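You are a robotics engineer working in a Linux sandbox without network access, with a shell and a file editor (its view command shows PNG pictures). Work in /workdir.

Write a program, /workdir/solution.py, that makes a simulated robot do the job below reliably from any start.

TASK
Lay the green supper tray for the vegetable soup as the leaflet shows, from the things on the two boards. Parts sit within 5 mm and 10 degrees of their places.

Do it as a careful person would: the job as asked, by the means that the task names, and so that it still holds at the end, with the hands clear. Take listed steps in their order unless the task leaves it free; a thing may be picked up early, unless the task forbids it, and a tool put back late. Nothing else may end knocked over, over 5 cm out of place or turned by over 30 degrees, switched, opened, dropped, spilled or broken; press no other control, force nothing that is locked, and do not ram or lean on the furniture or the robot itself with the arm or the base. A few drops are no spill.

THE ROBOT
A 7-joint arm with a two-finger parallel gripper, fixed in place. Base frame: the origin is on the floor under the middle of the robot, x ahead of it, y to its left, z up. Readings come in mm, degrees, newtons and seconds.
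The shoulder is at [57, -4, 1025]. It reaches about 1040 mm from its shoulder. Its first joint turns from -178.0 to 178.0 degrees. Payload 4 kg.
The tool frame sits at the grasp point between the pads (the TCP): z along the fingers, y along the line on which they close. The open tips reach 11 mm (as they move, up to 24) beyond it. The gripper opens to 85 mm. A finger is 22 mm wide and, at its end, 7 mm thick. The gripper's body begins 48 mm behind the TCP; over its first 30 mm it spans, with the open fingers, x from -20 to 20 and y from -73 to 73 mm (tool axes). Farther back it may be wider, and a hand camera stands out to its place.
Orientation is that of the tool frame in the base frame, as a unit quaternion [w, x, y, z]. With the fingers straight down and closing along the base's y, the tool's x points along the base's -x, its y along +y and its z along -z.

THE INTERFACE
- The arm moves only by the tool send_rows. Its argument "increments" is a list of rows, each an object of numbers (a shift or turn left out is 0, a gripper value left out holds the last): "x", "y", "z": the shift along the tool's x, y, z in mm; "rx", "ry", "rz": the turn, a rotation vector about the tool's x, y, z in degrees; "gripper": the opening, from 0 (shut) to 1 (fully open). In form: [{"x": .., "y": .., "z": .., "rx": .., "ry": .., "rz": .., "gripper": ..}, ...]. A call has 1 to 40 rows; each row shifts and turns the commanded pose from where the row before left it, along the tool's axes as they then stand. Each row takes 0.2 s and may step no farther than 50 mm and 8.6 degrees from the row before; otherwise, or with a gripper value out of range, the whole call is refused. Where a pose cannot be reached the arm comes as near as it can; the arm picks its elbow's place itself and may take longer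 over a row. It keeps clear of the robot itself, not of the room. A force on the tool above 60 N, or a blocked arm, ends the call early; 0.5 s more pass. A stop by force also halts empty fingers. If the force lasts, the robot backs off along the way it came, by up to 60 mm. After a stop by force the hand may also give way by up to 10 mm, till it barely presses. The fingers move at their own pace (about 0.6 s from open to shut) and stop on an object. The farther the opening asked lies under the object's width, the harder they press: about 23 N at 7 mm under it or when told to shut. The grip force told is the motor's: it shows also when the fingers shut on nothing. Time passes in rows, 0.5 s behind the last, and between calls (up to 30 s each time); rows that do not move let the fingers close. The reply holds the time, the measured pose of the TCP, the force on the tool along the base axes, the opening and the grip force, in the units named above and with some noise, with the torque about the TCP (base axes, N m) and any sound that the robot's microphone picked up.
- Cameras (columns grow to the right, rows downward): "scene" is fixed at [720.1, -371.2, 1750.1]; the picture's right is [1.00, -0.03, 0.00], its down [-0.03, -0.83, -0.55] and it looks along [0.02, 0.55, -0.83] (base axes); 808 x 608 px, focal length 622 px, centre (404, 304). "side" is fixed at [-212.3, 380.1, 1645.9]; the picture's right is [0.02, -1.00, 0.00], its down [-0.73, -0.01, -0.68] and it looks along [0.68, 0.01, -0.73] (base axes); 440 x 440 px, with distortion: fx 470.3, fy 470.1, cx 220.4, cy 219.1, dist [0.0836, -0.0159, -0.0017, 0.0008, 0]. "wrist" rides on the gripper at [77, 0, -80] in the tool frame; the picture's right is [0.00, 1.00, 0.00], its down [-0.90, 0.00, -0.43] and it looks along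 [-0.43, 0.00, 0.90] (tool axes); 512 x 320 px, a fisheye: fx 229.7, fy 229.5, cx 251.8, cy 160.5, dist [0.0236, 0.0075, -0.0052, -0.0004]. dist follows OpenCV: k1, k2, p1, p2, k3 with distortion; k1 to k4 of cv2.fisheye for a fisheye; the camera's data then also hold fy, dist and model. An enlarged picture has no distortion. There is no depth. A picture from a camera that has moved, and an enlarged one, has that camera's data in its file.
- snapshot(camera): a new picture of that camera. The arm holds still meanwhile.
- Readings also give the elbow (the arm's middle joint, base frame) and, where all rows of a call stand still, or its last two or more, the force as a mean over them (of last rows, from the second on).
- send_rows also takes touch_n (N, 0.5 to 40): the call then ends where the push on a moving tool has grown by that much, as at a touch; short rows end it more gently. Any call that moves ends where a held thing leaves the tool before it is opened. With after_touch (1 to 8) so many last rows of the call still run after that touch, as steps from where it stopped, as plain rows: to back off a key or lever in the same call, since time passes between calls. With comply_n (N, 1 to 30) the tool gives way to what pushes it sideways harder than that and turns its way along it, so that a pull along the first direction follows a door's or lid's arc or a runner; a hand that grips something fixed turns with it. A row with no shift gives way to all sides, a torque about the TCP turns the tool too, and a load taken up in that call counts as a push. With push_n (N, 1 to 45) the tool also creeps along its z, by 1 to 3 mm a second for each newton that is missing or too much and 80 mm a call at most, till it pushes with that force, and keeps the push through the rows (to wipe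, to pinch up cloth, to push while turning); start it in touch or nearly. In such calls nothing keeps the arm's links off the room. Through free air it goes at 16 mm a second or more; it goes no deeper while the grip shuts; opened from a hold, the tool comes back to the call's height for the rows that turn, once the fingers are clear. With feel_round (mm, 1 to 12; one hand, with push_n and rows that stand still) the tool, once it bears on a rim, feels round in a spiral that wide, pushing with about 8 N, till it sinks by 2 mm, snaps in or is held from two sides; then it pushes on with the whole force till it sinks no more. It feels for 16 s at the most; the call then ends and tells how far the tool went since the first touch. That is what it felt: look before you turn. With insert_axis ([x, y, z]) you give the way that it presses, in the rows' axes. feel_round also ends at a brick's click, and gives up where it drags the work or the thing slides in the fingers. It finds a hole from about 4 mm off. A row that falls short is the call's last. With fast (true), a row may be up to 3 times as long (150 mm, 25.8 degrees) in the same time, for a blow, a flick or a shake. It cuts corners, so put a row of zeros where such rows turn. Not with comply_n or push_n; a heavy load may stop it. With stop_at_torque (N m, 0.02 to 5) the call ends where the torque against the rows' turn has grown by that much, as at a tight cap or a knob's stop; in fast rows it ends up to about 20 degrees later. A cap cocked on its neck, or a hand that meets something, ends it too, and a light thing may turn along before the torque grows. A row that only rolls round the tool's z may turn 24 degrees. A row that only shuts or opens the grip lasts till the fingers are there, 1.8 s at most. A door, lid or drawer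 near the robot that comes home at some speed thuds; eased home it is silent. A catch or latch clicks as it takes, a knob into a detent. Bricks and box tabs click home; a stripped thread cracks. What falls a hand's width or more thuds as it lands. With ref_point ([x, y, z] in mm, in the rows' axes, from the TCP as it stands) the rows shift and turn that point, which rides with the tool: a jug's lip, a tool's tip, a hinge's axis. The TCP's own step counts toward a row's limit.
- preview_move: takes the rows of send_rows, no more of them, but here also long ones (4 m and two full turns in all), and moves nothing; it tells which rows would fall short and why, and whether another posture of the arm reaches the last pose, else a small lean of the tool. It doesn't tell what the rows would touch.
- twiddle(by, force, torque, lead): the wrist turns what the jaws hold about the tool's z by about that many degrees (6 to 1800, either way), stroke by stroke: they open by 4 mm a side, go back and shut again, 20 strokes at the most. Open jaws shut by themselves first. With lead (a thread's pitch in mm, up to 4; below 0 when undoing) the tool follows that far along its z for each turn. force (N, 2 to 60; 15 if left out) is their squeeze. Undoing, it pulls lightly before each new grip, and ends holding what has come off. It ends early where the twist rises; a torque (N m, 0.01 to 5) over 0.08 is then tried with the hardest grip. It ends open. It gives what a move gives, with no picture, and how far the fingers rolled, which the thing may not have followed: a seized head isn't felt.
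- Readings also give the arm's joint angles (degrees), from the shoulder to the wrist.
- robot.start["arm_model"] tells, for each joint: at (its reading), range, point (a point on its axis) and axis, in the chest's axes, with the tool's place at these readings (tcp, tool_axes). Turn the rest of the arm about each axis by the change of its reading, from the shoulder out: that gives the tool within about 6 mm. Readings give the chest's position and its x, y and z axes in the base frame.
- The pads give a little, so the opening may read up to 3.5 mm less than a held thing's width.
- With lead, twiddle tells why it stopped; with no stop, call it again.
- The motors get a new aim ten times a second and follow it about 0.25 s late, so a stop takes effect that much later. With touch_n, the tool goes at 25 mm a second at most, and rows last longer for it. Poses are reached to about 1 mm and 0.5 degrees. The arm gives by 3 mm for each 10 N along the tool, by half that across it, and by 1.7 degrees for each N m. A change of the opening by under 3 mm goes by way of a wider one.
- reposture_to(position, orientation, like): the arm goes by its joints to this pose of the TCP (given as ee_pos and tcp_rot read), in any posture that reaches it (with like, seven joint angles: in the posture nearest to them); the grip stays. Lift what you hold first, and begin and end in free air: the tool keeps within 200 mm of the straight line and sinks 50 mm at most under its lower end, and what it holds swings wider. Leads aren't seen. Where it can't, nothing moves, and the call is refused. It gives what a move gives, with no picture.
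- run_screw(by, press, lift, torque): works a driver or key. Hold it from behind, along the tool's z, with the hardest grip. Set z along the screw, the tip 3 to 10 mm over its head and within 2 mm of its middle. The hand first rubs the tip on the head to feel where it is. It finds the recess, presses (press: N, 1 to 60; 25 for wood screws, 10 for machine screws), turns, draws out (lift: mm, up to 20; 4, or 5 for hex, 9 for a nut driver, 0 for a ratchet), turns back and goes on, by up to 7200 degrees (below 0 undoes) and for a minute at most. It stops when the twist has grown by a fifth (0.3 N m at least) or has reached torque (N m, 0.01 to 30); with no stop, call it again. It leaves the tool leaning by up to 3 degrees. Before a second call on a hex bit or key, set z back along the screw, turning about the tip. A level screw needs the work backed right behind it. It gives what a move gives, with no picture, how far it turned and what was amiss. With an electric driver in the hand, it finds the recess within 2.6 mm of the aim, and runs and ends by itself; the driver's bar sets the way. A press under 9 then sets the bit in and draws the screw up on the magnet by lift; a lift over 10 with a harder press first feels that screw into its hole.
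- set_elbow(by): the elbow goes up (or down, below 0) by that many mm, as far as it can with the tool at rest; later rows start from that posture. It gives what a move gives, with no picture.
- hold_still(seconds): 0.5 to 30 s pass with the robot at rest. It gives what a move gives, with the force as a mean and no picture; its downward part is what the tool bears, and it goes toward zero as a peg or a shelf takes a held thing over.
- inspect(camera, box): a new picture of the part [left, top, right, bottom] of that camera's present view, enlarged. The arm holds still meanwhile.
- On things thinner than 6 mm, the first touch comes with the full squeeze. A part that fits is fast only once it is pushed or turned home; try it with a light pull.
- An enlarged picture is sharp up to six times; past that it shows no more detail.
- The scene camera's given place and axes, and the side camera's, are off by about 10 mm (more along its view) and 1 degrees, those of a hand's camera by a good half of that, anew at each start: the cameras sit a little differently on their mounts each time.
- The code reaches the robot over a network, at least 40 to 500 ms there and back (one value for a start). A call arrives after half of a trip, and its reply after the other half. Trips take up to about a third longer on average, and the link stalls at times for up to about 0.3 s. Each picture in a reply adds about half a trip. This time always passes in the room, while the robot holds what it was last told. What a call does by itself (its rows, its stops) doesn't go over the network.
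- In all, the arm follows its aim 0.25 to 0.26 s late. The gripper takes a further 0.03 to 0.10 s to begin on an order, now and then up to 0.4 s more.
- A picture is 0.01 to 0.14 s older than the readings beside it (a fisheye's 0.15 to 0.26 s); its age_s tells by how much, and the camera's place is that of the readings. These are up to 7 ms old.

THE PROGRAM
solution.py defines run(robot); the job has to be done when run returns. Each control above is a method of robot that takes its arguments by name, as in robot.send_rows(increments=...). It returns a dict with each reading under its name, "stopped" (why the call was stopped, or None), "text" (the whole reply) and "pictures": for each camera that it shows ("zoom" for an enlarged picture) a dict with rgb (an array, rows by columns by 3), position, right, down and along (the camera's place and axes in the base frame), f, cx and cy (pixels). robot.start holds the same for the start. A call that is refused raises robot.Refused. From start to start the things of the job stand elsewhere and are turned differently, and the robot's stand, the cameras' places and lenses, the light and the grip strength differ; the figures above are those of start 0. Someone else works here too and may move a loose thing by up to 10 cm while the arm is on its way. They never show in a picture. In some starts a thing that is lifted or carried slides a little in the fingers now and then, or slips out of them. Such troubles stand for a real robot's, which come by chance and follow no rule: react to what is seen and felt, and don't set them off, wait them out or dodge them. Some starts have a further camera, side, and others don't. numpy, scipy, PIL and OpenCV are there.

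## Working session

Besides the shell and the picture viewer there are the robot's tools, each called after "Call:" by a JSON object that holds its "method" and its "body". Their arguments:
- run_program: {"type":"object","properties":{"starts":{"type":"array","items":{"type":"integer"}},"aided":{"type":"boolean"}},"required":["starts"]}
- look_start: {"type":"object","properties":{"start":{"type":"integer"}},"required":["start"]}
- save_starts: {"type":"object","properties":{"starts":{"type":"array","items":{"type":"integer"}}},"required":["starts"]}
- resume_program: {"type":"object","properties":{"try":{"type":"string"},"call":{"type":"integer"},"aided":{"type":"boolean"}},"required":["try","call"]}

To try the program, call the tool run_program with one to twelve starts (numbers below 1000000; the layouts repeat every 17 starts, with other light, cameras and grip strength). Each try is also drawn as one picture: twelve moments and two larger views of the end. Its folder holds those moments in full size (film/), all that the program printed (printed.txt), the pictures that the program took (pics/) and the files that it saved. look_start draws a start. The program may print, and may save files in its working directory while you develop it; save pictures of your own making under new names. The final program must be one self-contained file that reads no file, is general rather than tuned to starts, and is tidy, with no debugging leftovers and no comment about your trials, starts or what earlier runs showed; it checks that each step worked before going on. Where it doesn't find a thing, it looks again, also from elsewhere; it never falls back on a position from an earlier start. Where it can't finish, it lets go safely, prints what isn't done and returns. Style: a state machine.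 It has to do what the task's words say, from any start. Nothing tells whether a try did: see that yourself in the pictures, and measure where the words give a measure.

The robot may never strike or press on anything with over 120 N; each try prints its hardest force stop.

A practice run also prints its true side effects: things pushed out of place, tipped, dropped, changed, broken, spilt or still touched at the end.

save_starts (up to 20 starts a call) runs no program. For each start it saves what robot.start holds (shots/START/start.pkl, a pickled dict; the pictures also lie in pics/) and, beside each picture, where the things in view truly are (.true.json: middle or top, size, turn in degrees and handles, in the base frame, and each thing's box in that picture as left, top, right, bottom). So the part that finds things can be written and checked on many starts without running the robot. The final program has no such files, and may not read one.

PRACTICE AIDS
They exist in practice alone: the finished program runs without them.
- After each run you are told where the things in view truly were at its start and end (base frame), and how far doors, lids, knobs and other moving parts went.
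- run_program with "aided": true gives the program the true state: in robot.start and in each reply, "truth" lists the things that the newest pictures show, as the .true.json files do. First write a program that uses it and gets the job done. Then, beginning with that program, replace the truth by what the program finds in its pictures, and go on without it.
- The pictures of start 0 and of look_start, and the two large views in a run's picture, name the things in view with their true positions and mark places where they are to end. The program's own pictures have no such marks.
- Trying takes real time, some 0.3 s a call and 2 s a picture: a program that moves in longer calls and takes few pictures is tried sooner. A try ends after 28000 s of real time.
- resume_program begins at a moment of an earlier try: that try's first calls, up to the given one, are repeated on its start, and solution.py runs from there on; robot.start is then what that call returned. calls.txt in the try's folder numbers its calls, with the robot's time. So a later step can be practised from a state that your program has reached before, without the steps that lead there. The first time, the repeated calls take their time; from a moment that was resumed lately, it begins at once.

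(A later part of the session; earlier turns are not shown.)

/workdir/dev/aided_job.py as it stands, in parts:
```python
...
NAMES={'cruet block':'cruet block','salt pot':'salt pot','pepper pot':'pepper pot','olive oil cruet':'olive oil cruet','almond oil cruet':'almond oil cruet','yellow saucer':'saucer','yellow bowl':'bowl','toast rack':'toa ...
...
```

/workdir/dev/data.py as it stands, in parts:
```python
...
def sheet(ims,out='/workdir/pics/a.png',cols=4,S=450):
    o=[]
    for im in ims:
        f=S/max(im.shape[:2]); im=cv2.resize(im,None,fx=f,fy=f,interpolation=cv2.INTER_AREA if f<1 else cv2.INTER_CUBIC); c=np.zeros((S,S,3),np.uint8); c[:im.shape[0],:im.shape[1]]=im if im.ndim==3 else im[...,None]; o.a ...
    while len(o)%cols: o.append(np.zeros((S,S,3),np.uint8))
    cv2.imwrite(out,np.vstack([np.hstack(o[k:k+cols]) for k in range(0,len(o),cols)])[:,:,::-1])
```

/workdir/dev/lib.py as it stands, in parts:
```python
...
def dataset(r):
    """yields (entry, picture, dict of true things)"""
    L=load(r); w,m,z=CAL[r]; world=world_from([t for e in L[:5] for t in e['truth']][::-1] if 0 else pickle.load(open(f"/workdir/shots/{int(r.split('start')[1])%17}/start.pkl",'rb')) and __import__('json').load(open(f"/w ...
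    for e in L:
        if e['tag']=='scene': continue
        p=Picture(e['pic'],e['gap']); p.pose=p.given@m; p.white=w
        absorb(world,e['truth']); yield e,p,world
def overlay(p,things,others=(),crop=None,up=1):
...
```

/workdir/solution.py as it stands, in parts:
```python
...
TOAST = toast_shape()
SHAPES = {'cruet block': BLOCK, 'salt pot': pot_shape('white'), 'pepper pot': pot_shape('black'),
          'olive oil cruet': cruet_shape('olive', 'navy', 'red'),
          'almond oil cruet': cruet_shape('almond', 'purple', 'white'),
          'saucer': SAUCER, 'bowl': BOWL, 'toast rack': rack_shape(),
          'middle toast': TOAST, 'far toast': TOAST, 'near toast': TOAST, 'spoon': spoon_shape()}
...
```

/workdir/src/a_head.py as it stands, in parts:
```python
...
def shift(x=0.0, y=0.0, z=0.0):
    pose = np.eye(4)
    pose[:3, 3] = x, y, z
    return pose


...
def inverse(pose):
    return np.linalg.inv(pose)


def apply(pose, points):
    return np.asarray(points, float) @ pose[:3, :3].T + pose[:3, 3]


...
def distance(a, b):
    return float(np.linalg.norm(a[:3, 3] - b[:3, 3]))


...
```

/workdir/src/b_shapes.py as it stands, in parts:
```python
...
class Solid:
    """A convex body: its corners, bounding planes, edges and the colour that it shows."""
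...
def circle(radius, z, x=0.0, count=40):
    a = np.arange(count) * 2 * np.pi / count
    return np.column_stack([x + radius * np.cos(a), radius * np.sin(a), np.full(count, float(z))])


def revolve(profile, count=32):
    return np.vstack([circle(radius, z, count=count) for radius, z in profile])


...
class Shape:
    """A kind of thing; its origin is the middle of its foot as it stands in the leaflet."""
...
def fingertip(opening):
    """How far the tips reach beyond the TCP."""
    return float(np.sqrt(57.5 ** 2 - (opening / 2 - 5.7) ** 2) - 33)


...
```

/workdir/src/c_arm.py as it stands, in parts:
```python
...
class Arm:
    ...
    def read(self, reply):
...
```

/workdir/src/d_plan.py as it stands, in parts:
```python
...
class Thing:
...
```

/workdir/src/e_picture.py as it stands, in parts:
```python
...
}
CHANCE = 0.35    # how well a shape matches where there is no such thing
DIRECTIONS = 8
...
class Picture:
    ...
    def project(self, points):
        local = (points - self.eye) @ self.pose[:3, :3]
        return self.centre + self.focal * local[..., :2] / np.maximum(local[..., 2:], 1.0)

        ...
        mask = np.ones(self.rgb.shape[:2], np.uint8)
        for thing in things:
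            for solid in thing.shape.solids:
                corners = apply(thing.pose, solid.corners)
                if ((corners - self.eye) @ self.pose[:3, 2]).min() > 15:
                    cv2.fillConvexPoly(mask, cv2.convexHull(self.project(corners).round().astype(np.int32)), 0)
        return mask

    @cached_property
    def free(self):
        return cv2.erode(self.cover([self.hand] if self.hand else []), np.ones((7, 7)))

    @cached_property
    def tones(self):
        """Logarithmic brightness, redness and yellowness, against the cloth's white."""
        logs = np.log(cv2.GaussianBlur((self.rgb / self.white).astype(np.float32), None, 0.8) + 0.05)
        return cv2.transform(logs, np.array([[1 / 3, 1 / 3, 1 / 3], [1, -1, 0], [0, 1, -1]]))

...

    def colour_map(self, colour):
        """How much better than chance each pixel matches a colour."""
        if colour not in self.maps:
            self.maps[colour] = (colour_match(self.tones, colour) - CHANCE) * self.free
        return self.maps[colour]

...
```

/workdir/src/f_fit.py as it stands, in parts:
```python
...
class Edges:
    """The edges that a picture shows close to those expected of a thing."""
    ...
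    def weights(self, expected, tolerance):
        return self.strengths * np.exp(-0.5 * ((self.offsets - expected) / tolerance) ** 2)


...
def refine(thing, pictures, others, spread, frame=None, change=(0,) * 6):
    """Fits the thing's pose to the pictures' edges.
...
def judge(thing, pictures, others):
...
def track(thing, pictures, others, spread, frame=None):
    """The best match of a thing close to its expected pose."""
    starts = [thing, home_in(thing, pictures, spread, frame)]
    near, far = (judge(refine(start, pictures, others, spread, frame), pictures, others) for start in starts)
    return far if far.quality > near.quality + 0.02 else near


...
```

```bash
cd /workdir; cat > dev/t_hand.py <<'EOF'
from dev.lib import *
for r in FULL[int(sys.argv[1])::int(sys.argv[2])]:
    print(r[-10:])
    for e,p,w in dataset(r):
        name,_,tag=e['tag'].rpartition(' ')
        if name not in SHAPES or (len(sys.argv)>3 and SHAPES[name].kind not in sys.argv[3]): continue
        if tag=='around':
            th=w.parts[name] if SHAPES[name] is not TOAST else min([q for q in w.parts.values() if q.shape is TOAST],key=lambda q:distance(q.pose,e['tool']))
            held=inverse(e['tool'])@th.pose; line=f'{name[:8]:8s}'
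        if tag in('lifted','over','down') and e['gap']>1.5:
            t0=time.time(); rim=th.shape.kind in('saucer','bowl')
            pads=e['tool']@shift(z=fingertip(e['gap'])-8)
            spread=(3,1.5,4,8,5,2) if rim else (3,.5,5,.5,5,.7)
            m=track(Thing(name,th.shape,e['tool']@held),[p],[o for o in w.parts.values() if o is not th],spread,pads)
            T=min([t for t in e['truth'] if NAMES.get(t['name'])==name or (t['name']=='toast half' and th.shape is TOAST)],key=lambda t:np.linalg.norm(m.thing.middle-t['centre']),default=None)
            if T is None: continue
            mid=apply(m.thing.pose,(0,0,th.shape.height/2 if th.shape.kind!='spoon' else 11))
            sl=apply(inverse(e['tool']),T['centre'])-apply(held,(0,0,th.shape.height/2))
            d=(mid-T['centre'])@e['tool'][:3,:3]
            line+=f" | {tag[0]} sl{np.linalg.norm(sl):4.1f} {m.edges:.2f}/{m.colour:.2f}/{m.sight:.1f} d{d[0]:4.1f},{d[1]:4.1f},{d[2]:4.1f} t{m.thing.lean:2.0f}/{T['tilt']:2d}"
            held=inverse(e['tool'])@m.thing.pose
            if tag=='down': print(line,flush=True)
EOF
export OMP_NUM_THREADS=1; (python -m dev.t_hand 2 2 > /tmp/a.txt &  python -m dev.t_hand 3 2 > /tmp/b.txt; wait); cat /tmp/a.txt /tmp/b.txt
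```

```text
010_start1
cruet bl | l sl 1.1 0.91/0.57/0.8 d-0.5, 0.4, 1.1 t 0/ 0 | o sl 1.6 0.94/0.59/0.8 d-0.8,-0.3, 1.1 t 0/ 0 | d sl 1.1 0.92/0.58/0.8 d-0.8,-0.0, 0.8 t 0/ 0
salt pot | l sl 0.3 0.77/0.56/0.8 d-1.0,-0.6, 1.6 t 0/ 0 | o sl 1.4 0.87/0.73/0.7 d-0.1,-0.6, 0.8 t 1/ 0 | d sl 1.8 0.88/0.65/0.4 d 0.5,-0.4, 1.4 t 0/ 0
pepper p | l sl 0.6 0.86/0.31/0.7 d-1.6,-0.4, 2.3 t 0/ 0 | o sl 3.0 0.85/0.59/0.7 d-1.4, 0.2, 2.2 t 0/ 0 | d sl 3.3 0.85/0.53/0.4 d-0.7,-0.0, 2.1 t 1/ 0
olive oi | l sl 1.0 0.80/0.67/0.8 d-1.0, 0.5, 1.0 t 0/ 0 | o sl 1.7 0.73/0.70/0.8 d-1.5, 0.2, 1.1 t 0/ 0 | d sl 1.5 0.74/0.69/0.7 d-1.5,-0.1, 1.6 t 1/ 0
almond o | l sl 0.6 0.79/0.75/0.8 d-0.9, 0.2, 0.7 t 0/ 0 | o sl 0.9 0.80/0.77/0.8 d-0.5,-0.5, 1.3 t 0/ 0 | d sl 1.2 0.82/0.75/0.7 d-0.3,-0.1, 0.8 t 0/ 0
saucer   | l sl10.1 0.93/0.97/0.8 d 0.2,-0.7, 0.6 t14/14 | o sl 1.5 0.93/0.90/0.8 d-0.2,-0.7, 1.6 t14/14 | d sl 1.7 0.96/0.89/0.8 d 0.7,-0.4, 1.0 t13/14
bowl     | l sl 2.9 0.78/0.81/0.7 d-1.2,-2.1, 3.2 t 2/ 3 | o sl 3.2 0.79/0.84/0.7 d-1.5,-2.7, 4.0 t 2/ 3 | d sl 6.2 0.82/0.79/0.7 d-1.0,-1.7, 3.0 t 1/ 2
toast ra | l sl 0.7 0.73/0.91/0.9 d-1.3,-0.2, 0.6 t 0/ 0 | o sl 1.4 0.73/0.64/0.9 d-0.9,-0.8, 0.5 t 0/ 0 | d sl 1.1 0.74/0.32/0.9 d-0.4,-0.9, 0.5 t 0/ 0
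far toas | l sl 1.4 0.85/0.75/0.6 d 0.5,-0.7, 1.6 t 4/ 0 | o sl 1.4 0.88/0.68/0.5 d-0.6,-0.5, 2.5 t 1/ 0 | d sl 2.6 0.90/0.71/0.6 d-0.2,-0.3, 2.0 t 0/ 0
middle t | l sl 0.7 0.86/0.80/0.6 d-0.9, 0.2, 2.5 t 1/ 1 | o sl 2.8 0.89/0.78/0.6 d-0.3, 0.0, 1.2 t 4/ 4 | d sl 1.2 0.91/0.79/0.6 d-0.7,-0.4, 0.2 t 4/ 4
near toa | l sl47.0 0.40/0.44/0.5 d 0.6,-35.4,-30.7 t 5/ 0 | o sl47.2 0.62/0.35/0.6 d 5.2,-36.2,-14.2 t11/ 3 | d sl18.9 0.58/0.64/0.6 d 6.1,-8.0,-19.4 t 8/ 0
spoon    | l sl 4.2 0.86/0.68/0.8 d-1.4, 0.4,-1.4 t 1/23 | o sl 3.9 0.86/0.61/0.8 d-1.3,-0.8,-2.2 t 2/23 | d sl 4.7 0.90/0.63/0.8 d-1.2,-0.2,-2.1 t 0/23
010_start3
cruet bl | l sl 1.2 0.88/0.59/0.6 d-0.7, 0.4,-0.1 t 0/ 0 | o sl 0.2 0.94/0.62/0.6 d 0.0, 0.2,-0.1 t 0/ 0 | d sl 1.2 0.93/0.63/0.6 d-0.4, 0.6,-0.2 t 0/ 0
salt pot | l sl 1.2 0.70/0.55/0.7 d-0.9,-0.5, 0.8 t 0/ 0 | o sl 1.3 0.87/0.69/0.7 d-0.9,-0.3, 0.2 t 0/ 0 | d sl 1.4 0.85/0.65/0.4 d-0.6,-1.0, 0.1 t 0/ 0
pepper p | l sl 0.7 0.85/0.30/0.7 d-1.7,-0.8, 1.5 t 0/ 0 | o sl 2.8 0.84/0.56/0.7 d-1.9,-0.7, 2.3 t 0/ 0 | d sl 2.5 0.78/0.57/0.4 d-1.6,-0.4, 1.1 t 0/ 0
olive oi | l sl 0.4 0.79/0.73/0.8 d-0.7,-0.7, 0.6 t 0/ 0 | o sl 1.6 0.69/0.65/0.8 d-1.3,-0.2, 0.5 t 0/ 0 | d sl 0.9 0.74/0.62/0.7 d-0.9,-0.5, 0.8 t 1/ 0
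almond o | l sl 0.8 0.80/0.76/0.8 d-0.8,-0.2, 0.5 t 0/ 0 | o sl 0.9 0.79/0.81/0.8 d-0.5, 0.2,-0.6 t 0/ 0 | d sl 1.4 0.79/0.79/0.7 d-0.8, 0.2,-0.4 t 0/ 0
saucer   | l sl 9.8 0.84/0.96/0.8 d-0.1,-1.0, 1.1 t14/14 | o sl 1.0 0.83/0.93/0.8 d 1.3,-1.9,-3.2 t14/14 | d sl 4.2 0.84/0.95/0.8 d 1.4,-1.1,-3.7 t14/14
bowl     | l sl 4.7 0.75/0.82/0.7 d-1.5,-2.4, 2.8 t 2/ 3 | o sl 3.9 0.81/0.84/0.7 d-2.1,-3.5, 3.2 t 2/ 2 | d sl 5.1 0.84/0.79/0.7 d-1.2,-1.6, 1.3 t 2/ 2
toast ra | l sl 0.8 0.73/0.90/0.9 d-0.6, 0.1, 0.7 t 1/ 1 | o sl 1.2 0.74/0.65/0.9 d-0.8,-0.0, 0.4 t 1/ 0 | d sl 1.4 0.71/0.32/0.9 d-0.8, 0.1, 0.9 t 0/ 0
far toas | l sl 1.7 0.85/0.78/0.6 d-0.9,-1.0, 1.1 t 0/ 1 | o sl 2.6 0.89/0.69/0.5 d-0.7,-1.0, 1.4 t 0/ 1 | d sl 1.1 0.90/0.69/0.6 d-0.1,-0.3,-1.0 t 2/ 1
middle t | l sl 0.5 0.85/0.80/0.6 d-1.8,-0.2, 1.8 t 1/ 0 | o sl 2.8 0.91/0.78/0.6 d 0.3,-0.5,-0.2 t 4/ 4 | d sl 0.9 0.93/0.78/0.6 d 0.2,-0.7,-0.4 t 5/ 4
near toa | l sl45.9 0.42/0.52/0.6 d 1.5,-35.7,-26.0 t 3/ 1 | o sl46.3 0.57/0.43/0.6 d 2.4,-35.0,-26.0 t 6/ 4 | d sl29.1 0.62/0.76/0.6 d 5.3,-7.6,-18.5 t 7/ 0
spoon    | l sl 3.1 0.81/0.65/0.8 d-0.4,-0.1,-1.1 t 0/23 | o sl 4.7 0.82/0.60/0.8 d-1.1,-0.8,-3.4 t 2/23 | d sl 4.8 0.86/0.59/0.8 d-1.6,-0.1,-3.1 t 3/23
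010_start2
cruet bl | l sl 0.6 0.92/0.60/0.8 d 0.4, 0.1, 0.3 t 0/ 0 | o sl 0.3 0.89/0.61/0.8 d-0.1,-0.1,-0.2 t 0/ 0 | d sl 0.5 0.91/0.63/0.8 d 0.1, 0.1,-0.4 t 0/ 0
salt pot | l sl 1.2 0.69/0.53/0.8 d 0.2, 0.4, 0.7 t 1/ 0 | o sl 0.8 0.84/0.77/0.8 d-0.1, 0.7, 0.3 t 0/ 0 | d sl 0.8 0.88/0.71/0.6 d 1.0, 0.4,-0.2 t 0/ 0
pepper p | l sl 1.8 0.83/0.33/0.8 d-0.5,-0.2, 0.9 t 0/ 0 | o sl 1.1 0.84/0.59/0.8 d-1.1,-0.1, 0.6 t 0/ 0 | d sl 1.6 0.78/0.62/0.4 d 0.2,-0.1, 1.3 t 1/ 0
olive oi | l sl 0.7 0.78/0.75/0.8 d-0.7, 0.2,-0.0 t 0/ 0 | o sl 0.9 0.77/0.72/0.8 d-0.2, 0.5, 0.2 t 0/ 0 | d sl 0.4 0.75/0.76/0.7 d-0.4,-0.5, 0.4 t 1/ 0
almond o | l sl 1.8 0.78/0.75/0.8 d-0.3, 0.2, 0.4 t 0/ 0 | o sl 0.4 0.81/0.76/0.8 d 0.3,-0.4,-0.5 t 1/ 1 | d sl 0.7 0.80/0.78/0.7 d-0.1,-0.4,-0.4 t 1/ 0
saucer   | l sl 4.9 0.92/0.96/0.7 d-0.1,-0.5, 1.4 t 9/ 9 | o sl 1.4 0.97/0.73/0.7 d 0.1, 0.6, 1.0 t 9/ 9 | d sl 1.8 0.97/0.76/0.7 d-0.1,-0.4, 1.0 t 9/ 9
bowl     | l sl 3.8 0.76/0.80/0.7 d-1.4,-2.1, 3.5 t 2/ 3 | o sl 4.4 0.82/0.82/0.7 d-1.3,-3.7, 4.0 t 2/ 2 | d sl 5.5 0.82/0.81/0.7 d-1.2,-1.4, 1.6 t 1/ 2
toast ra | l sl 0.9 0.66/0.88/0.9 d 0.1,-0.4, 1.1 t11/11 | o sl 1.1 0.73/0.70/0.9 d-0.5, 0.8, 0.9 t11/11 | d sl 0.8 0.74/0.45/0.9 d-0.5, 0.7, 0.2 t11/11
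far toas | l sl 0.6 0.78/0.79/0.5 d 2.2, 0.5,-2.3 t 6/ 1 | o sl13.5 0.78/0.66/0.5 d 0.7, 0.8,-7.3 t 4/ 1 | d sl 7.6 0.83/0.76/0.6 d-0.5, 0.5,-0.3 t 2/ 0
middle t | l sl 1.1 0.88/0.79/0.5 d 1.6,-0.0,-0.3 t 3/ 0 | o sl 2.0 0.90/0.75/0.5 d 2.4, 0.0,-2.2 t 6/ 4 | d sl 3.3 0.88/0.75/0.5 d 2.1,-0.7,-2.1 t 6/ 4
near toa | l sl47.5 0.51/0.48/0.4 d 0.0,-36.5,-30.4 t 1/ 1 | o sl47.2 0.53/0.42/0.5 d-3.5,-36.5,-22.8 t 5/ 5 | d sl26.5 0.44/0.80/0.6 d 5.8,-9.2,-29.8 t12/ 0
spoon    | l sl 3.4 0.83/0.69/0.8 d-1.9, 0.1,-2.3 t 0/23 | o sl 4.4 0.82/0.64/0.7 d-1.4, 0.4,-3.1 t 2/23 | d sl 6.0 0.87/0.62/0.8 d-1.3, 0.6,-4.0 t 2/23
010_start4
cruet bl | l sl 1.6 0.87/0.50/0.8 d-1.1, 0.3,-0.2 t 0/ 0 | o sl 1.4 0.86/0.55/0.8 d-0.7, 0.5, 0.1 t 1/ 0 | d sl 0.9 0.85/0.56/0.8 d-1.1, 0.1,-0.3 t 0/ 0
salt pot | l sl 1.6 0.65/0.53/0.7 d-0.2,-0.4, 0.3 t 1/ 0 | o sl 0.8 0.76/0.74/0.7 d-0.8,-0.6, 0.1 t 0/ 0 | d sl 0.6 0.79/0.62/0.4 d-1.5,-0.2, 1.0 t 1/ 0
pepper p | l sl 0.6 0.80/0.34/0.7 d-1.2, 0.1, 1.3 t 0/ 0 | o sl 2.2 0.79/0.60/0.8 d-1.5,-0.1, 2.1 t 0/ 0 | d sl 3.2 0.76/0.57/0.4 d-1.6, 0.0, 2.1 t 0/ 0
olive oi | l sl 1.5 0.73/0.70/0.8 d-1.8, 0.3, 0.7 t 0/ 0 | o sl 1.7 0.70/0.72/0.8 d-1.1, 0.3, 1.3 t 0/ 0 | d sl 1.3 0.73/0.74/0.7 d-1.2, 0.3, 1.7 t 1/ 0
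almond o | l sl 1.0 0.77/0.79/0.8 d-0.3, 0.5,-0.2 t 0/ 0 | o sl 1.3 0.72/0.80/0.8 d-0.6, 0.6,-0.2 t 1/ 1 | d sl 0.7 0.73/0.81/0.7 d-0.5,-0.2,-0.6 t 1/ 1
saucer   | l sl10.0 0.83/0.96/0.8 d-0.5,-0.2, 2.3 t13/13 | o sl 1.7 0.81/0.90/0.8 d-0.5, 1.9, 7.0 t13/14 | d sl 7.2 0.82/0.89/0.8 d-0.0, 1.5, 8.2 t13/14
bowl     | l sl 4.3 0.76/0.82/0.7 d-0.8,-2.5, 2.0 t 2/ 3 | o sl 3.3 0.75/0.86/0.7 d-0.8,-2.6, 3.0 t 2/ 2 | d sl 4.4 0.85/0.82/0.7 d-0.2,-0.4, 0.5 t 2/ 2
toast ra | l sl 1.3 0.62/0.92/0.9 d-0.7,-0.0, 0.2 t 0/ 0 | o sl 1.7 0.62/0.53/0.9 d-0.9, 0.2,-0.2 t 0/ 0 | d sl 0.9 0.59/0.29/0.9 d-0.4,-0.2, 0.2 t 0/ 0
far toas | l sl 0.8 0.83/0.83/0.6 d-7.0, 0.6, 3.8 t 7/ 0 | o sl 6.1 0.00/0.00/0.0 d-4.4, 0.2, 1.7 t 9/ 2 | d sl 4.7 0.82/0.70/0.4 d-4.0, 0.1,-2.7 t10/ 2
middle t | l sl45.9 0.36/0.43/0.6 d16.2,-34.7,-44.7 t 2/ 1 | o sl58.7 0.45/0.05/0.6 d14.5,-34.7,-40.2 t10/ 3 | d sl45.2 0.59/0.00/0.4 d11.7,-5.8,-24.2 t 6/ 0
near toa | l sl48.8 0.38/0.61/0.5 d 2.5,-37.5,-34.1 t 5/ 0 | o sl50.8 0.61/0.39/0.6 d 5.0,-37.5,-17.4 t 6/ 3 | d sl22.3 0.65/0.41/0.7 d 5.4,-7.5,-17.5 t 4/ 0
spoon    | l sl 3.4 0.81/0.69/0.8 d-1.1, 0.4,-1.7 t 0/23 | o sl 6.5 0.79/0.62/0.8 d-1.9,-0.6,-2.6 t 0/20 | d sl 5.4 0.83/0.60/0.8 d-1.6,-0.4,-3.9 t 2/20
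```

```bash
cd /workdir; python - <<'EOF'
s=open('src/e_picture.py').read()
a=s.index('    @cached_property\n    def tones'); b=s.index('    def colour_map')
s=s[:a]+'''    def light(self, blur):
        """The picture against the cloth's white."""
        return cv2.GaussianBlur((self.rgb / self.white).astype(np.float32), None, blur) + 0.05

    @cached_property
    def tones(self):
        """Logarithmic brightness, redness and yellowness."""
        return cv2.transform(np.log(self.light(0.8)), TONE_AXES)

    @cached_property
    def slopes(self):
        """The products xx, xy and yy of the tones' gradients."""
        sharp, mean = self.light(0.8), self.light(6)
        x, y = (cv2.transform(cv2.Sobel(sharp, -1, *order, scale=1 / 8) / mean, TONE_AXES * [[1], [1.8], [1.3]])
                for order in ((1, 0), (0, 1)))
        return np.dstack([(x * x).sum(2), (x * y).sum(2), (y * y).sum(2)])

'''+s[b:]
s=s.replace("CHANCE = 0.35","TONE_AXES = np.array([[1 / 3, 1 / 3, 1 / 3], [1, -1, 0], [0, 1, -1]])\nCHANCE = 0.35")
open('src/e_picture.py','w').write(s)
s=open('dev/t_hand.py').read()
s=s.replace("            held=inverse(e['tool'])@m.thing.pose","            held=inverse(e['tool'])@m.thing.pose\n            if tag=='over': IM.append(overlay(p,[m.thing],up=2))").replace("for r in FULL","IM=[]\nfor r in FULL")+"sheet(IM[:6],cols=3,S=640)\n"
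s=s.replace("key=lambda q:distance(q.pose,e['tool'])","key=lambda q:np.linalg.norm(q.middle-e['tool'][:3,3])")
open('dev/t_hand.py','w').write(s)
EOF
python -m dev.t_hand 3 1 pot; python -m dev.t_hand 3 1 saucer,bowl
```

```text
010_start2
salt pot | l sl 1.2 0.69/0.53/0.8 d 0.2, 0.4, 0.7 t 1/ 0 | o sl 0.8 0.84/0.77/0.8 d-0.1, 0.7, 0.2 t 1/ 0 | d sl 0.9 0.88/0.71/0.6 d 1.1, 0.4,-0.3 t 0/ 0
pepper p | l sl 1.8 0.83/0.32/0.8 d-0.3,-0.2, 0.7 t 0/ 0 | o sl 0.9 0.83/0.59/0.8 d-0.9,-0.1, 0.3 t 0/ 0 | d sl 1.2 0.77/0.62/0.4 d 0.9,-0.1, 0.8 t 1/ 0
010_start3
salt pot | l sl 1.2 0.71/0.55/0.7 d-1.0,-0.5, 0.9 t 0/ 0 | o sl 1.4 0.87/0.69/0.7 d-0.9,-0.3, 0.1 t 1/ 0 | d sl 1.4 0.84/0.64/0.4 d-0.3,-1.0,-0.1 t 0/ 0
pepper p | l sl 0.7 0.84/0.30/0.7 d-1.5,-0.8, 1.2 t 0/ 0 | o sl 2.4 0.84/0.56/0.7 d-1.5,-0.7, 1.8 t 0/ 0 | d sl 1.9 0.77/0.56/0.4 d-0.6,-0.5, 0.2 t 0/ 0
010_start4
salt pot | l sl 1.6 0.66/0.53/0.7 d-0.1,-0.4, 0.3 t 1/ 0 | o sl 0.8 0.78/0.74/0.7 d-0.9,-0.6, 0.1 t 0/ 0 | d sl 0.6 0.79/0.62/0.4 d-0.8,-0.2, 0.5 t 1/ 0
pepper p | l sl 0.6 0.80/0.34/0.7 d-1.0, 0.1, 1.0 t 0/ 0 | o sl 1.8 0.81/0.60/0.7 d-1.1,-0.1, 1.5 t 0/ 0 | d sl 2.5 0.76/0.57/0.4 d-1.2, 0.0, 1.6 t 0/ 0
010_start2
saucer   | l sl 4.9 0.93/0.96/0.7 d-0.1,-0.4, 1.4 t 9/ 9 | o sl 1.5 0.98/0.74/0.7 d-0.0, 0.5, 1.0 t 9/ 9 | d sl 1.9 0.98/0.77/0.7 d-0.1,-0.5, 0.9 t 9/ 9
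bowl     | l sl 3.8 0.78/0.80/0.7 d-1.2,-1.5, 2.8 t 2/ 3 | o sl 3.5 0.80/0.82/0.7 d-1.5,-3.9, 4.2 t 2/ 2 | d sl 5.8 0.80/0.81/0.7 d-1.4,-1.5, 1.8 t 1/ 2
010_start3
saucer   | l sl 9.8 0.84/0.96/0.8 d-0.1,-0.9, 1.1 t14/14 | o sl 0.9 0.86/0.93/0.8 d 0.9,-1.6,-1.8 t14/14 | d sl 2.7 0.86/0.96/0.8 d 1.1,-1.0,-3.2 t14/14
bowl     | l sl 4.7 0.79/0.81/0.7 d-1.3,-2.1, 2.3 t 2/ 3 | o sl 3.2 0.80/0.83/0.7 d-2.2,-3.4, 3.1 t 2/ 2 | d sl 5.0 0.83/0.79/0.7 d-1.3,-1.7, 1.5 t 1/ 2
010_start4
saucer   | l sl10.0 0.85/0.96/0.7 d-0.4,-0.4, 1.0 t13/13 | o sl 1.1 0.85/0.94/0.7 d 0.7,-1.0,-2.9 t14/14 | d sl 3.5 0.86/0.93/0.7 d 1.5,-2.1,-4.4 t14/14
bowl     | l sl 4.3 0.81/0.82/0.7 d-0.8,-2.4, 1.9 t 2/ 3 | o sl 3.1 0.76/0.86/0.7 d-0.8,-2.4, 2.7 t 1/ 2 | d sl 4.0 0.86/0.82/0.7 d-0.4,-0.6, 0.7 t 2/ 2
```

View /workdir/pics/a.png

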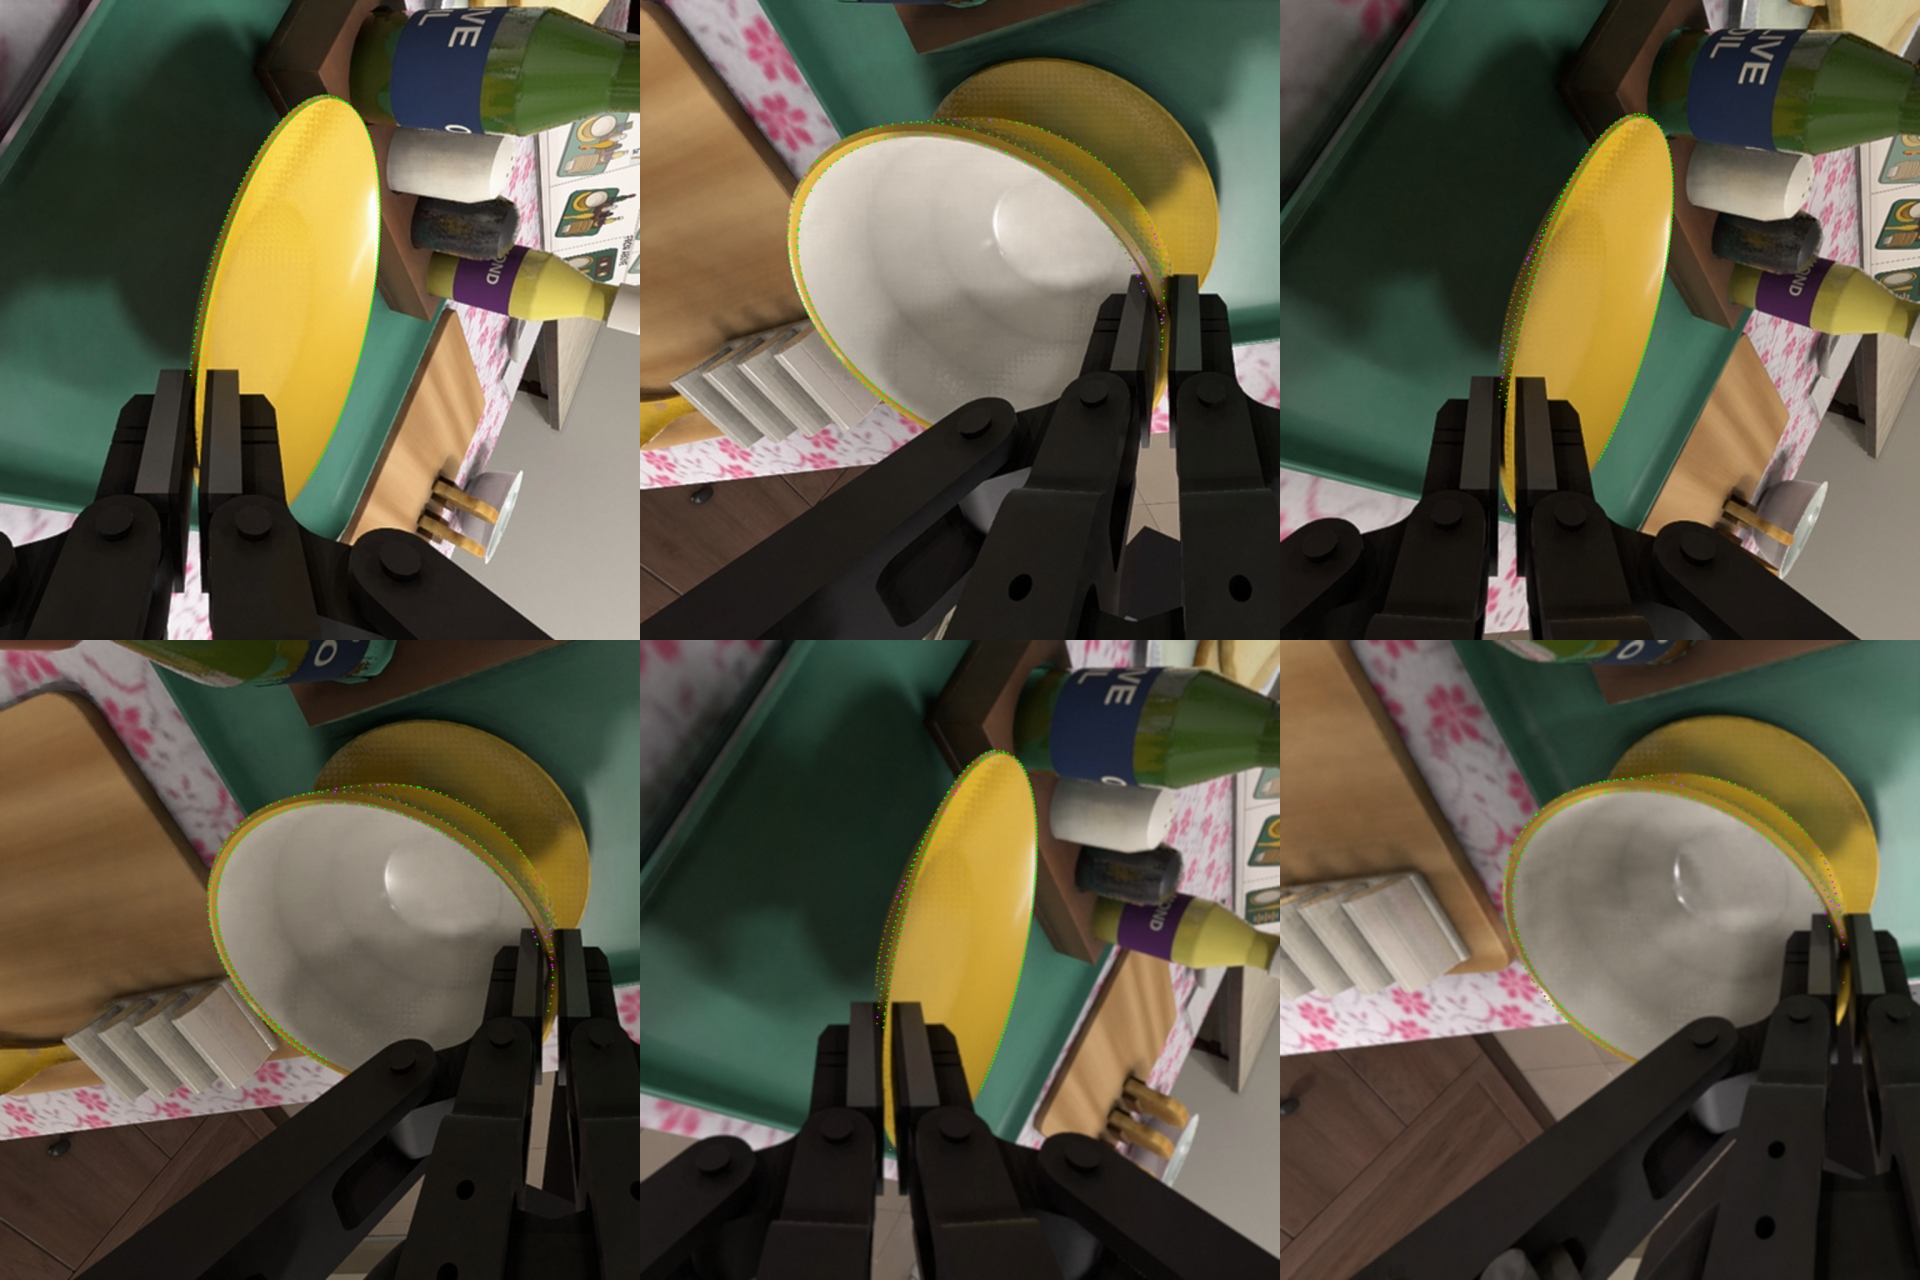

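```bash
cd /workdir; cat > /tmp/t.py <<'EOF'
from dev.lib import *
IM=[]
for r in FULL[3:5]:
    for e,p,w in dataset(r):
        if e['tag'] in ('bowl around','saucer around'):
            th=w.parts[e['tag'].split()[0]]
            O=[o for o in w.parts.values() if o is not th]
            f=refine(th,[p],O,(.5,.5,.3,0,0,0)); g=refine(th,[p],O,(3,3,3,4,4,0))
            print(e['tag'],((f.middle-th.middle)@e['tool'][:3,:3]).round(1),((g.middle-th.middle)@e['tool'][:3,:3]).round(1),round(g.lean,1),judge(f,[p],O).edges,judge(g,[p],O).edges)
            im=overlay(p,[f],up=3); c=(p.project(th.middle)*3).astype(int); IM.append(cv2.getRectSubPix(im,(1000,1000),(float(c[0]),float(c[1]-40))))
sheet(IM[:2],cols=2,S=1000)
EOF
PYTHONPATH=. python /tmp/t.py
```

```text
Traceback (most recent call last):
  File "/tmp/t.py", line 1, in <module>
    from dev.lib import *
  File "/workdir/dev/lib.py", line 2, in <module>
    for _f in sorted(_g.glob('/workdir/src/[a-z]_*.py')): exec(compile(open(_f).read(),_f,'exec'))
                                                          ~~~~^^^^^^^^^^^^^^^^^^^^^^^^^^^^^^^^^^^^
  File "/workdir/src/a_head.py", line 12, in <module>
    import cv2
ModuleNotFoundError: No module named 'cv2'
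```

View /workdir/pics/a.png

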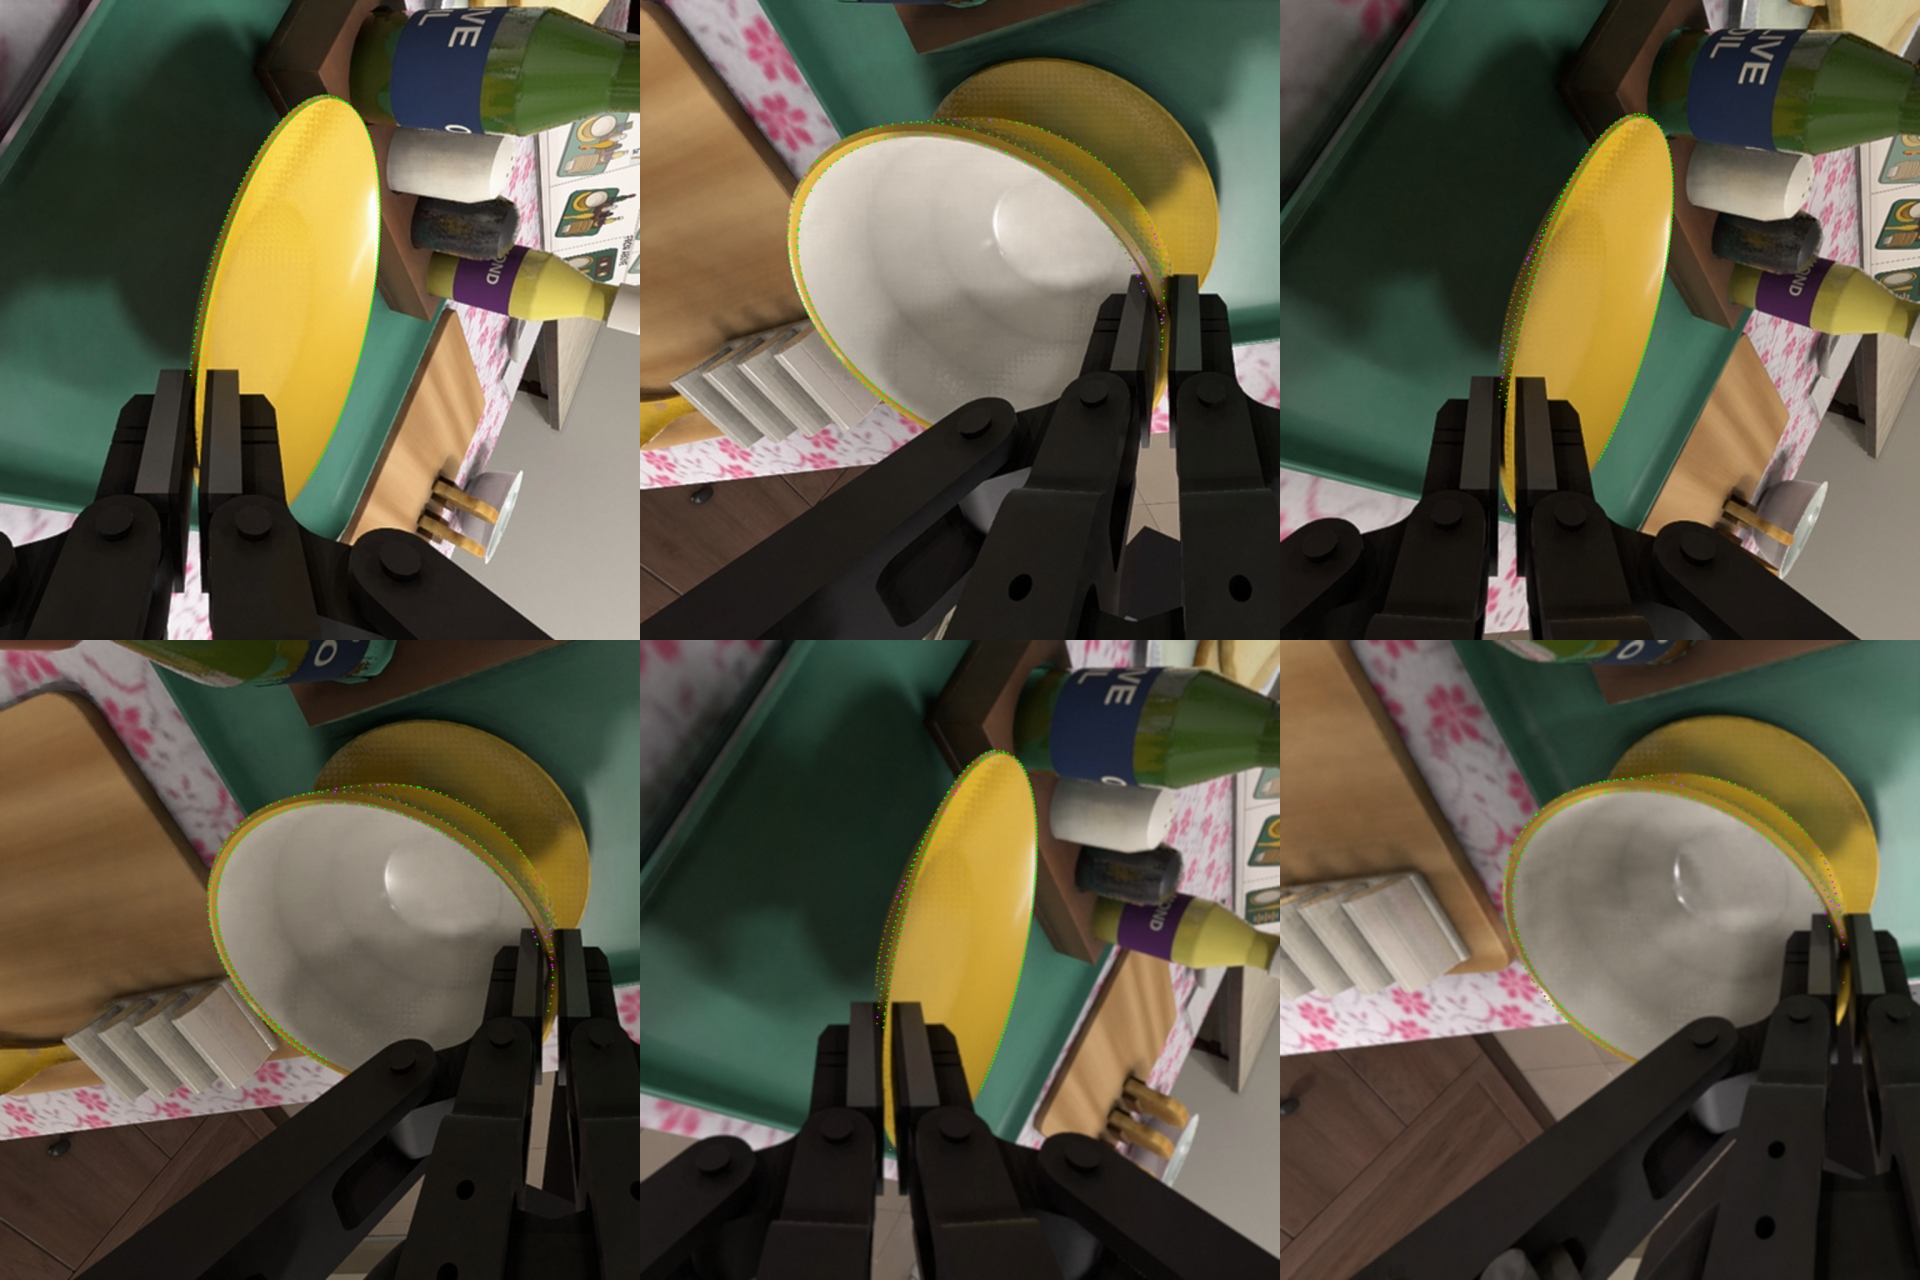

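```bash
cd /workdir; cp /tmp/t.py dev/tmp.py; python -m dev.tmp
```

```text
saucer around [-0.7  0.  -0.1] [-0.4 -0.1 -0.8] 0.4 0.8437285650392067 0.8590449561611868
bowl around [-0.3 -0.  -0.6] [-1.  -0.3 -0.7] 1.1 0.7650820831455636 0.7719436876095482
saucer around [-0.   0.   0.1] [ 0.2 -0.1 -0.5] 0.3 0.8717664354344083 0.8855915717385504
bowl around [-0.1 -0.4 -0.5] [-0.6 -0.6 -0.5] 0.8 0.7674272641289865 0.783005222463402
```

View /workdir/pics/a.png

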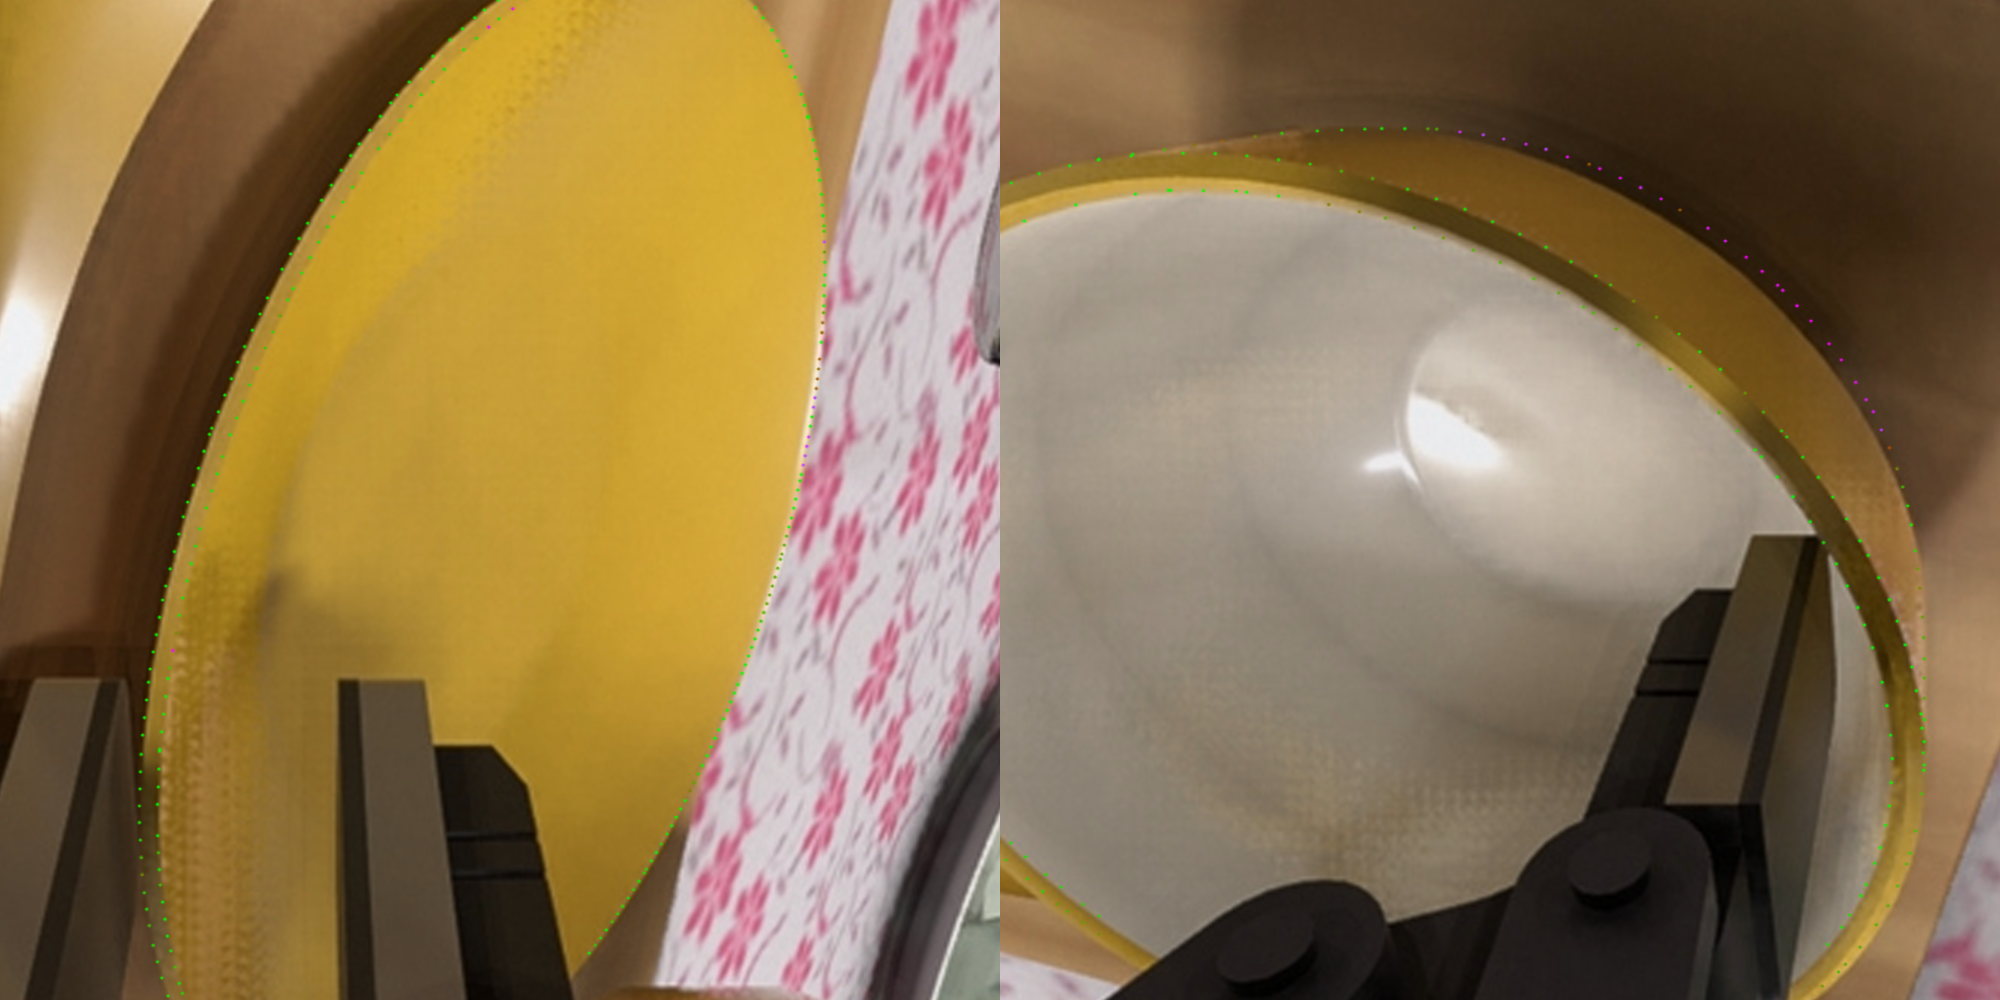

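```bash
cd /workdir; cat > dev/t_shape3.py <<'EOF'
from dev.lib import *
name=sys.argv[1]; S=[]
for r in FULL:
    for e,p,w in dataset(r):
        n,_,tag=e['tag'].rpartition(' ')
        if n!=name: continue
        th=w.parts[name]; O=[replace(o) for o in w.parts.values() if o is not th and np.linalg.norm(o.middle-th.middle)<130]
        if tag=='around': held=inverse(e['tool'])@th.pose
        if tag in('pre','around','check'): S.append((p,th.pose.copy(),O,0,np.array(th.t['centre'])))
        elif tag in('lifted','over','down') and e['gap']>1.5:
            m=track(Thing(name,th.shape,e['tool']@held),[p],O,(3,1.5,4,8,5,2),e['tool']@shift(z=16)); held=inverse(e['tool'])@m.thing.pose
            c=np.array(th.t['centre']); P=shift(*(c-apply(m.thing.pose,(0,0,th.t['size'][2]/2))))@m.thing.pose
            S.append((p,P,O,1,c))
H=th.t['size'][2]/2; print(len(S),H)
if name=='bowl':
    x=np.array([39,47,49.7,52,52.8,50.8,53.9,49.2,53.6])
    mk=lambda x:Shape('bowl',[Solid(revolve([(24,0),(x[0],13),(x[1],26),(x[2],38),(x[3],x[4]),(x[5],x[6])],56),'yellow','cream')],0,[circle(x[7],x[8],count=56)])
    x=np.array([37.5,45.5,49.7,52,53.5,49.4,53.8]); mk=lambda x:Shape('bowl',[Solid(revolve([(24,0),(x[0],13),(x[1],26),(x[2],38),(x[3],x[4])],56),'yellow','cream')],0,[circle(x[5],x[6],count=56)])
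else:
    x=np.array([31,47,8,60.9,16.6,60.3,17.9]); mk=lambda x:Shape('saucer',[Solid(revolve([(x[0],0),(x[1],x[2]),(x[3],x[4]),(x[5],x[6])],64),'yellow')],0)
def cost(x,show=False):
    sh=mk(x); E=[];D=[]
    for p,P,O,free,c in S:
        f=refine(Thing(name,sh,P),[p],O,(3,3,3,3,3,0) if free else (3,3,.01,0,0,0)); e=Edges(f,p,O,2.); E.append(e.weights(0,e.tolerance).max(1).mean()); D.append(np.linalg.norm(apply(f.pose,(0,0,H))-c))
    if show: print(x.round(2),np.mean(E).round(3),np.round(D,1),flush=True)
    return -np.mean(E)+0.02*np.mean(np.minimum(D,4)**2)
best=cost(x,True); t0=time.time()
for step in (1,.5,.5,.25):
    for k in range(len(x)):
        for sg in (1,-1):
            moved=False
            while time.time()-t0<480:
                y=x.copy(); y[k]+=sg*step; c=cost(y)
                if c<best-1e-4: best,x,moved=c,y,True
                else: break
            if moved: break
cost(x,True)
EOF
export OMP_NUM_THREADS=1; (python -m dev.t_shape3 bowl > /tmp/a.txt 2>&1 &  python -m dev.t_shape3 saucer > /tmp/b.txt 2>&1; wait); cat /tmp/a.txt /tmp/b.txt
```

```text
30 27.0
[37.5 45.5 49.7 52.  53.5 49.4 53.8] 0.83 [0.5 0.7 1.  0.8 1.1 0.8 0.6 0.3 1.2 0.4 0.8 0.6 0.5 0.4 0.7 1.6 1.1 0.3
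 0.3 0.5 0.6 3.9 0.6 0.4 0.8 0.7 1.4 1.4 1.6 0.5]
[38.75 45.5  50.2  52.   54.   49.4  53.8 ] 0.864 [0.5 0.8 1.3 0.8 1.1 0.8 0.6 0.3 1.8 0.9 1.4 0.6 0.6 0.4 1.  0.8 0.8 0.3
 0.3 0.4 1.4 4.2 0.7 0.5 0.7 0.7 0.7 0.7 0.7 0.5]
35 10.0
[31.  47.   8.  60.9 16.6 60.3 17.9] 0.857 [0.5 0.6 0.5 0.7 0.9 0.4 0.4 0.8 0.8 0.7 0.8 0.4 0.3 1.2 0.4 1.1 0.6 0.8
 0.3 1.4 0.6 0.2 0.3 0.6 0.1 0.3 2.5 2.6 0.7 0.9 0.6 0.4 1.9 1.8 0.6]
[31.   46.75  8.   60.9  17.6  60.3  16.9 ] 0.899 [1.  1.3 0.3 0.3 0.9 0.4 0.4 1.1 0.6 1.  1.2 1.3 2.1 2.  0.4 1.  0.7 0.8
 0.7 1.5 0.7 0.2 0.4 1.  0.1 0.8 0.8 1.1 0.7 1.2 0.1 0.9 1.1 1.3 0.6]
```

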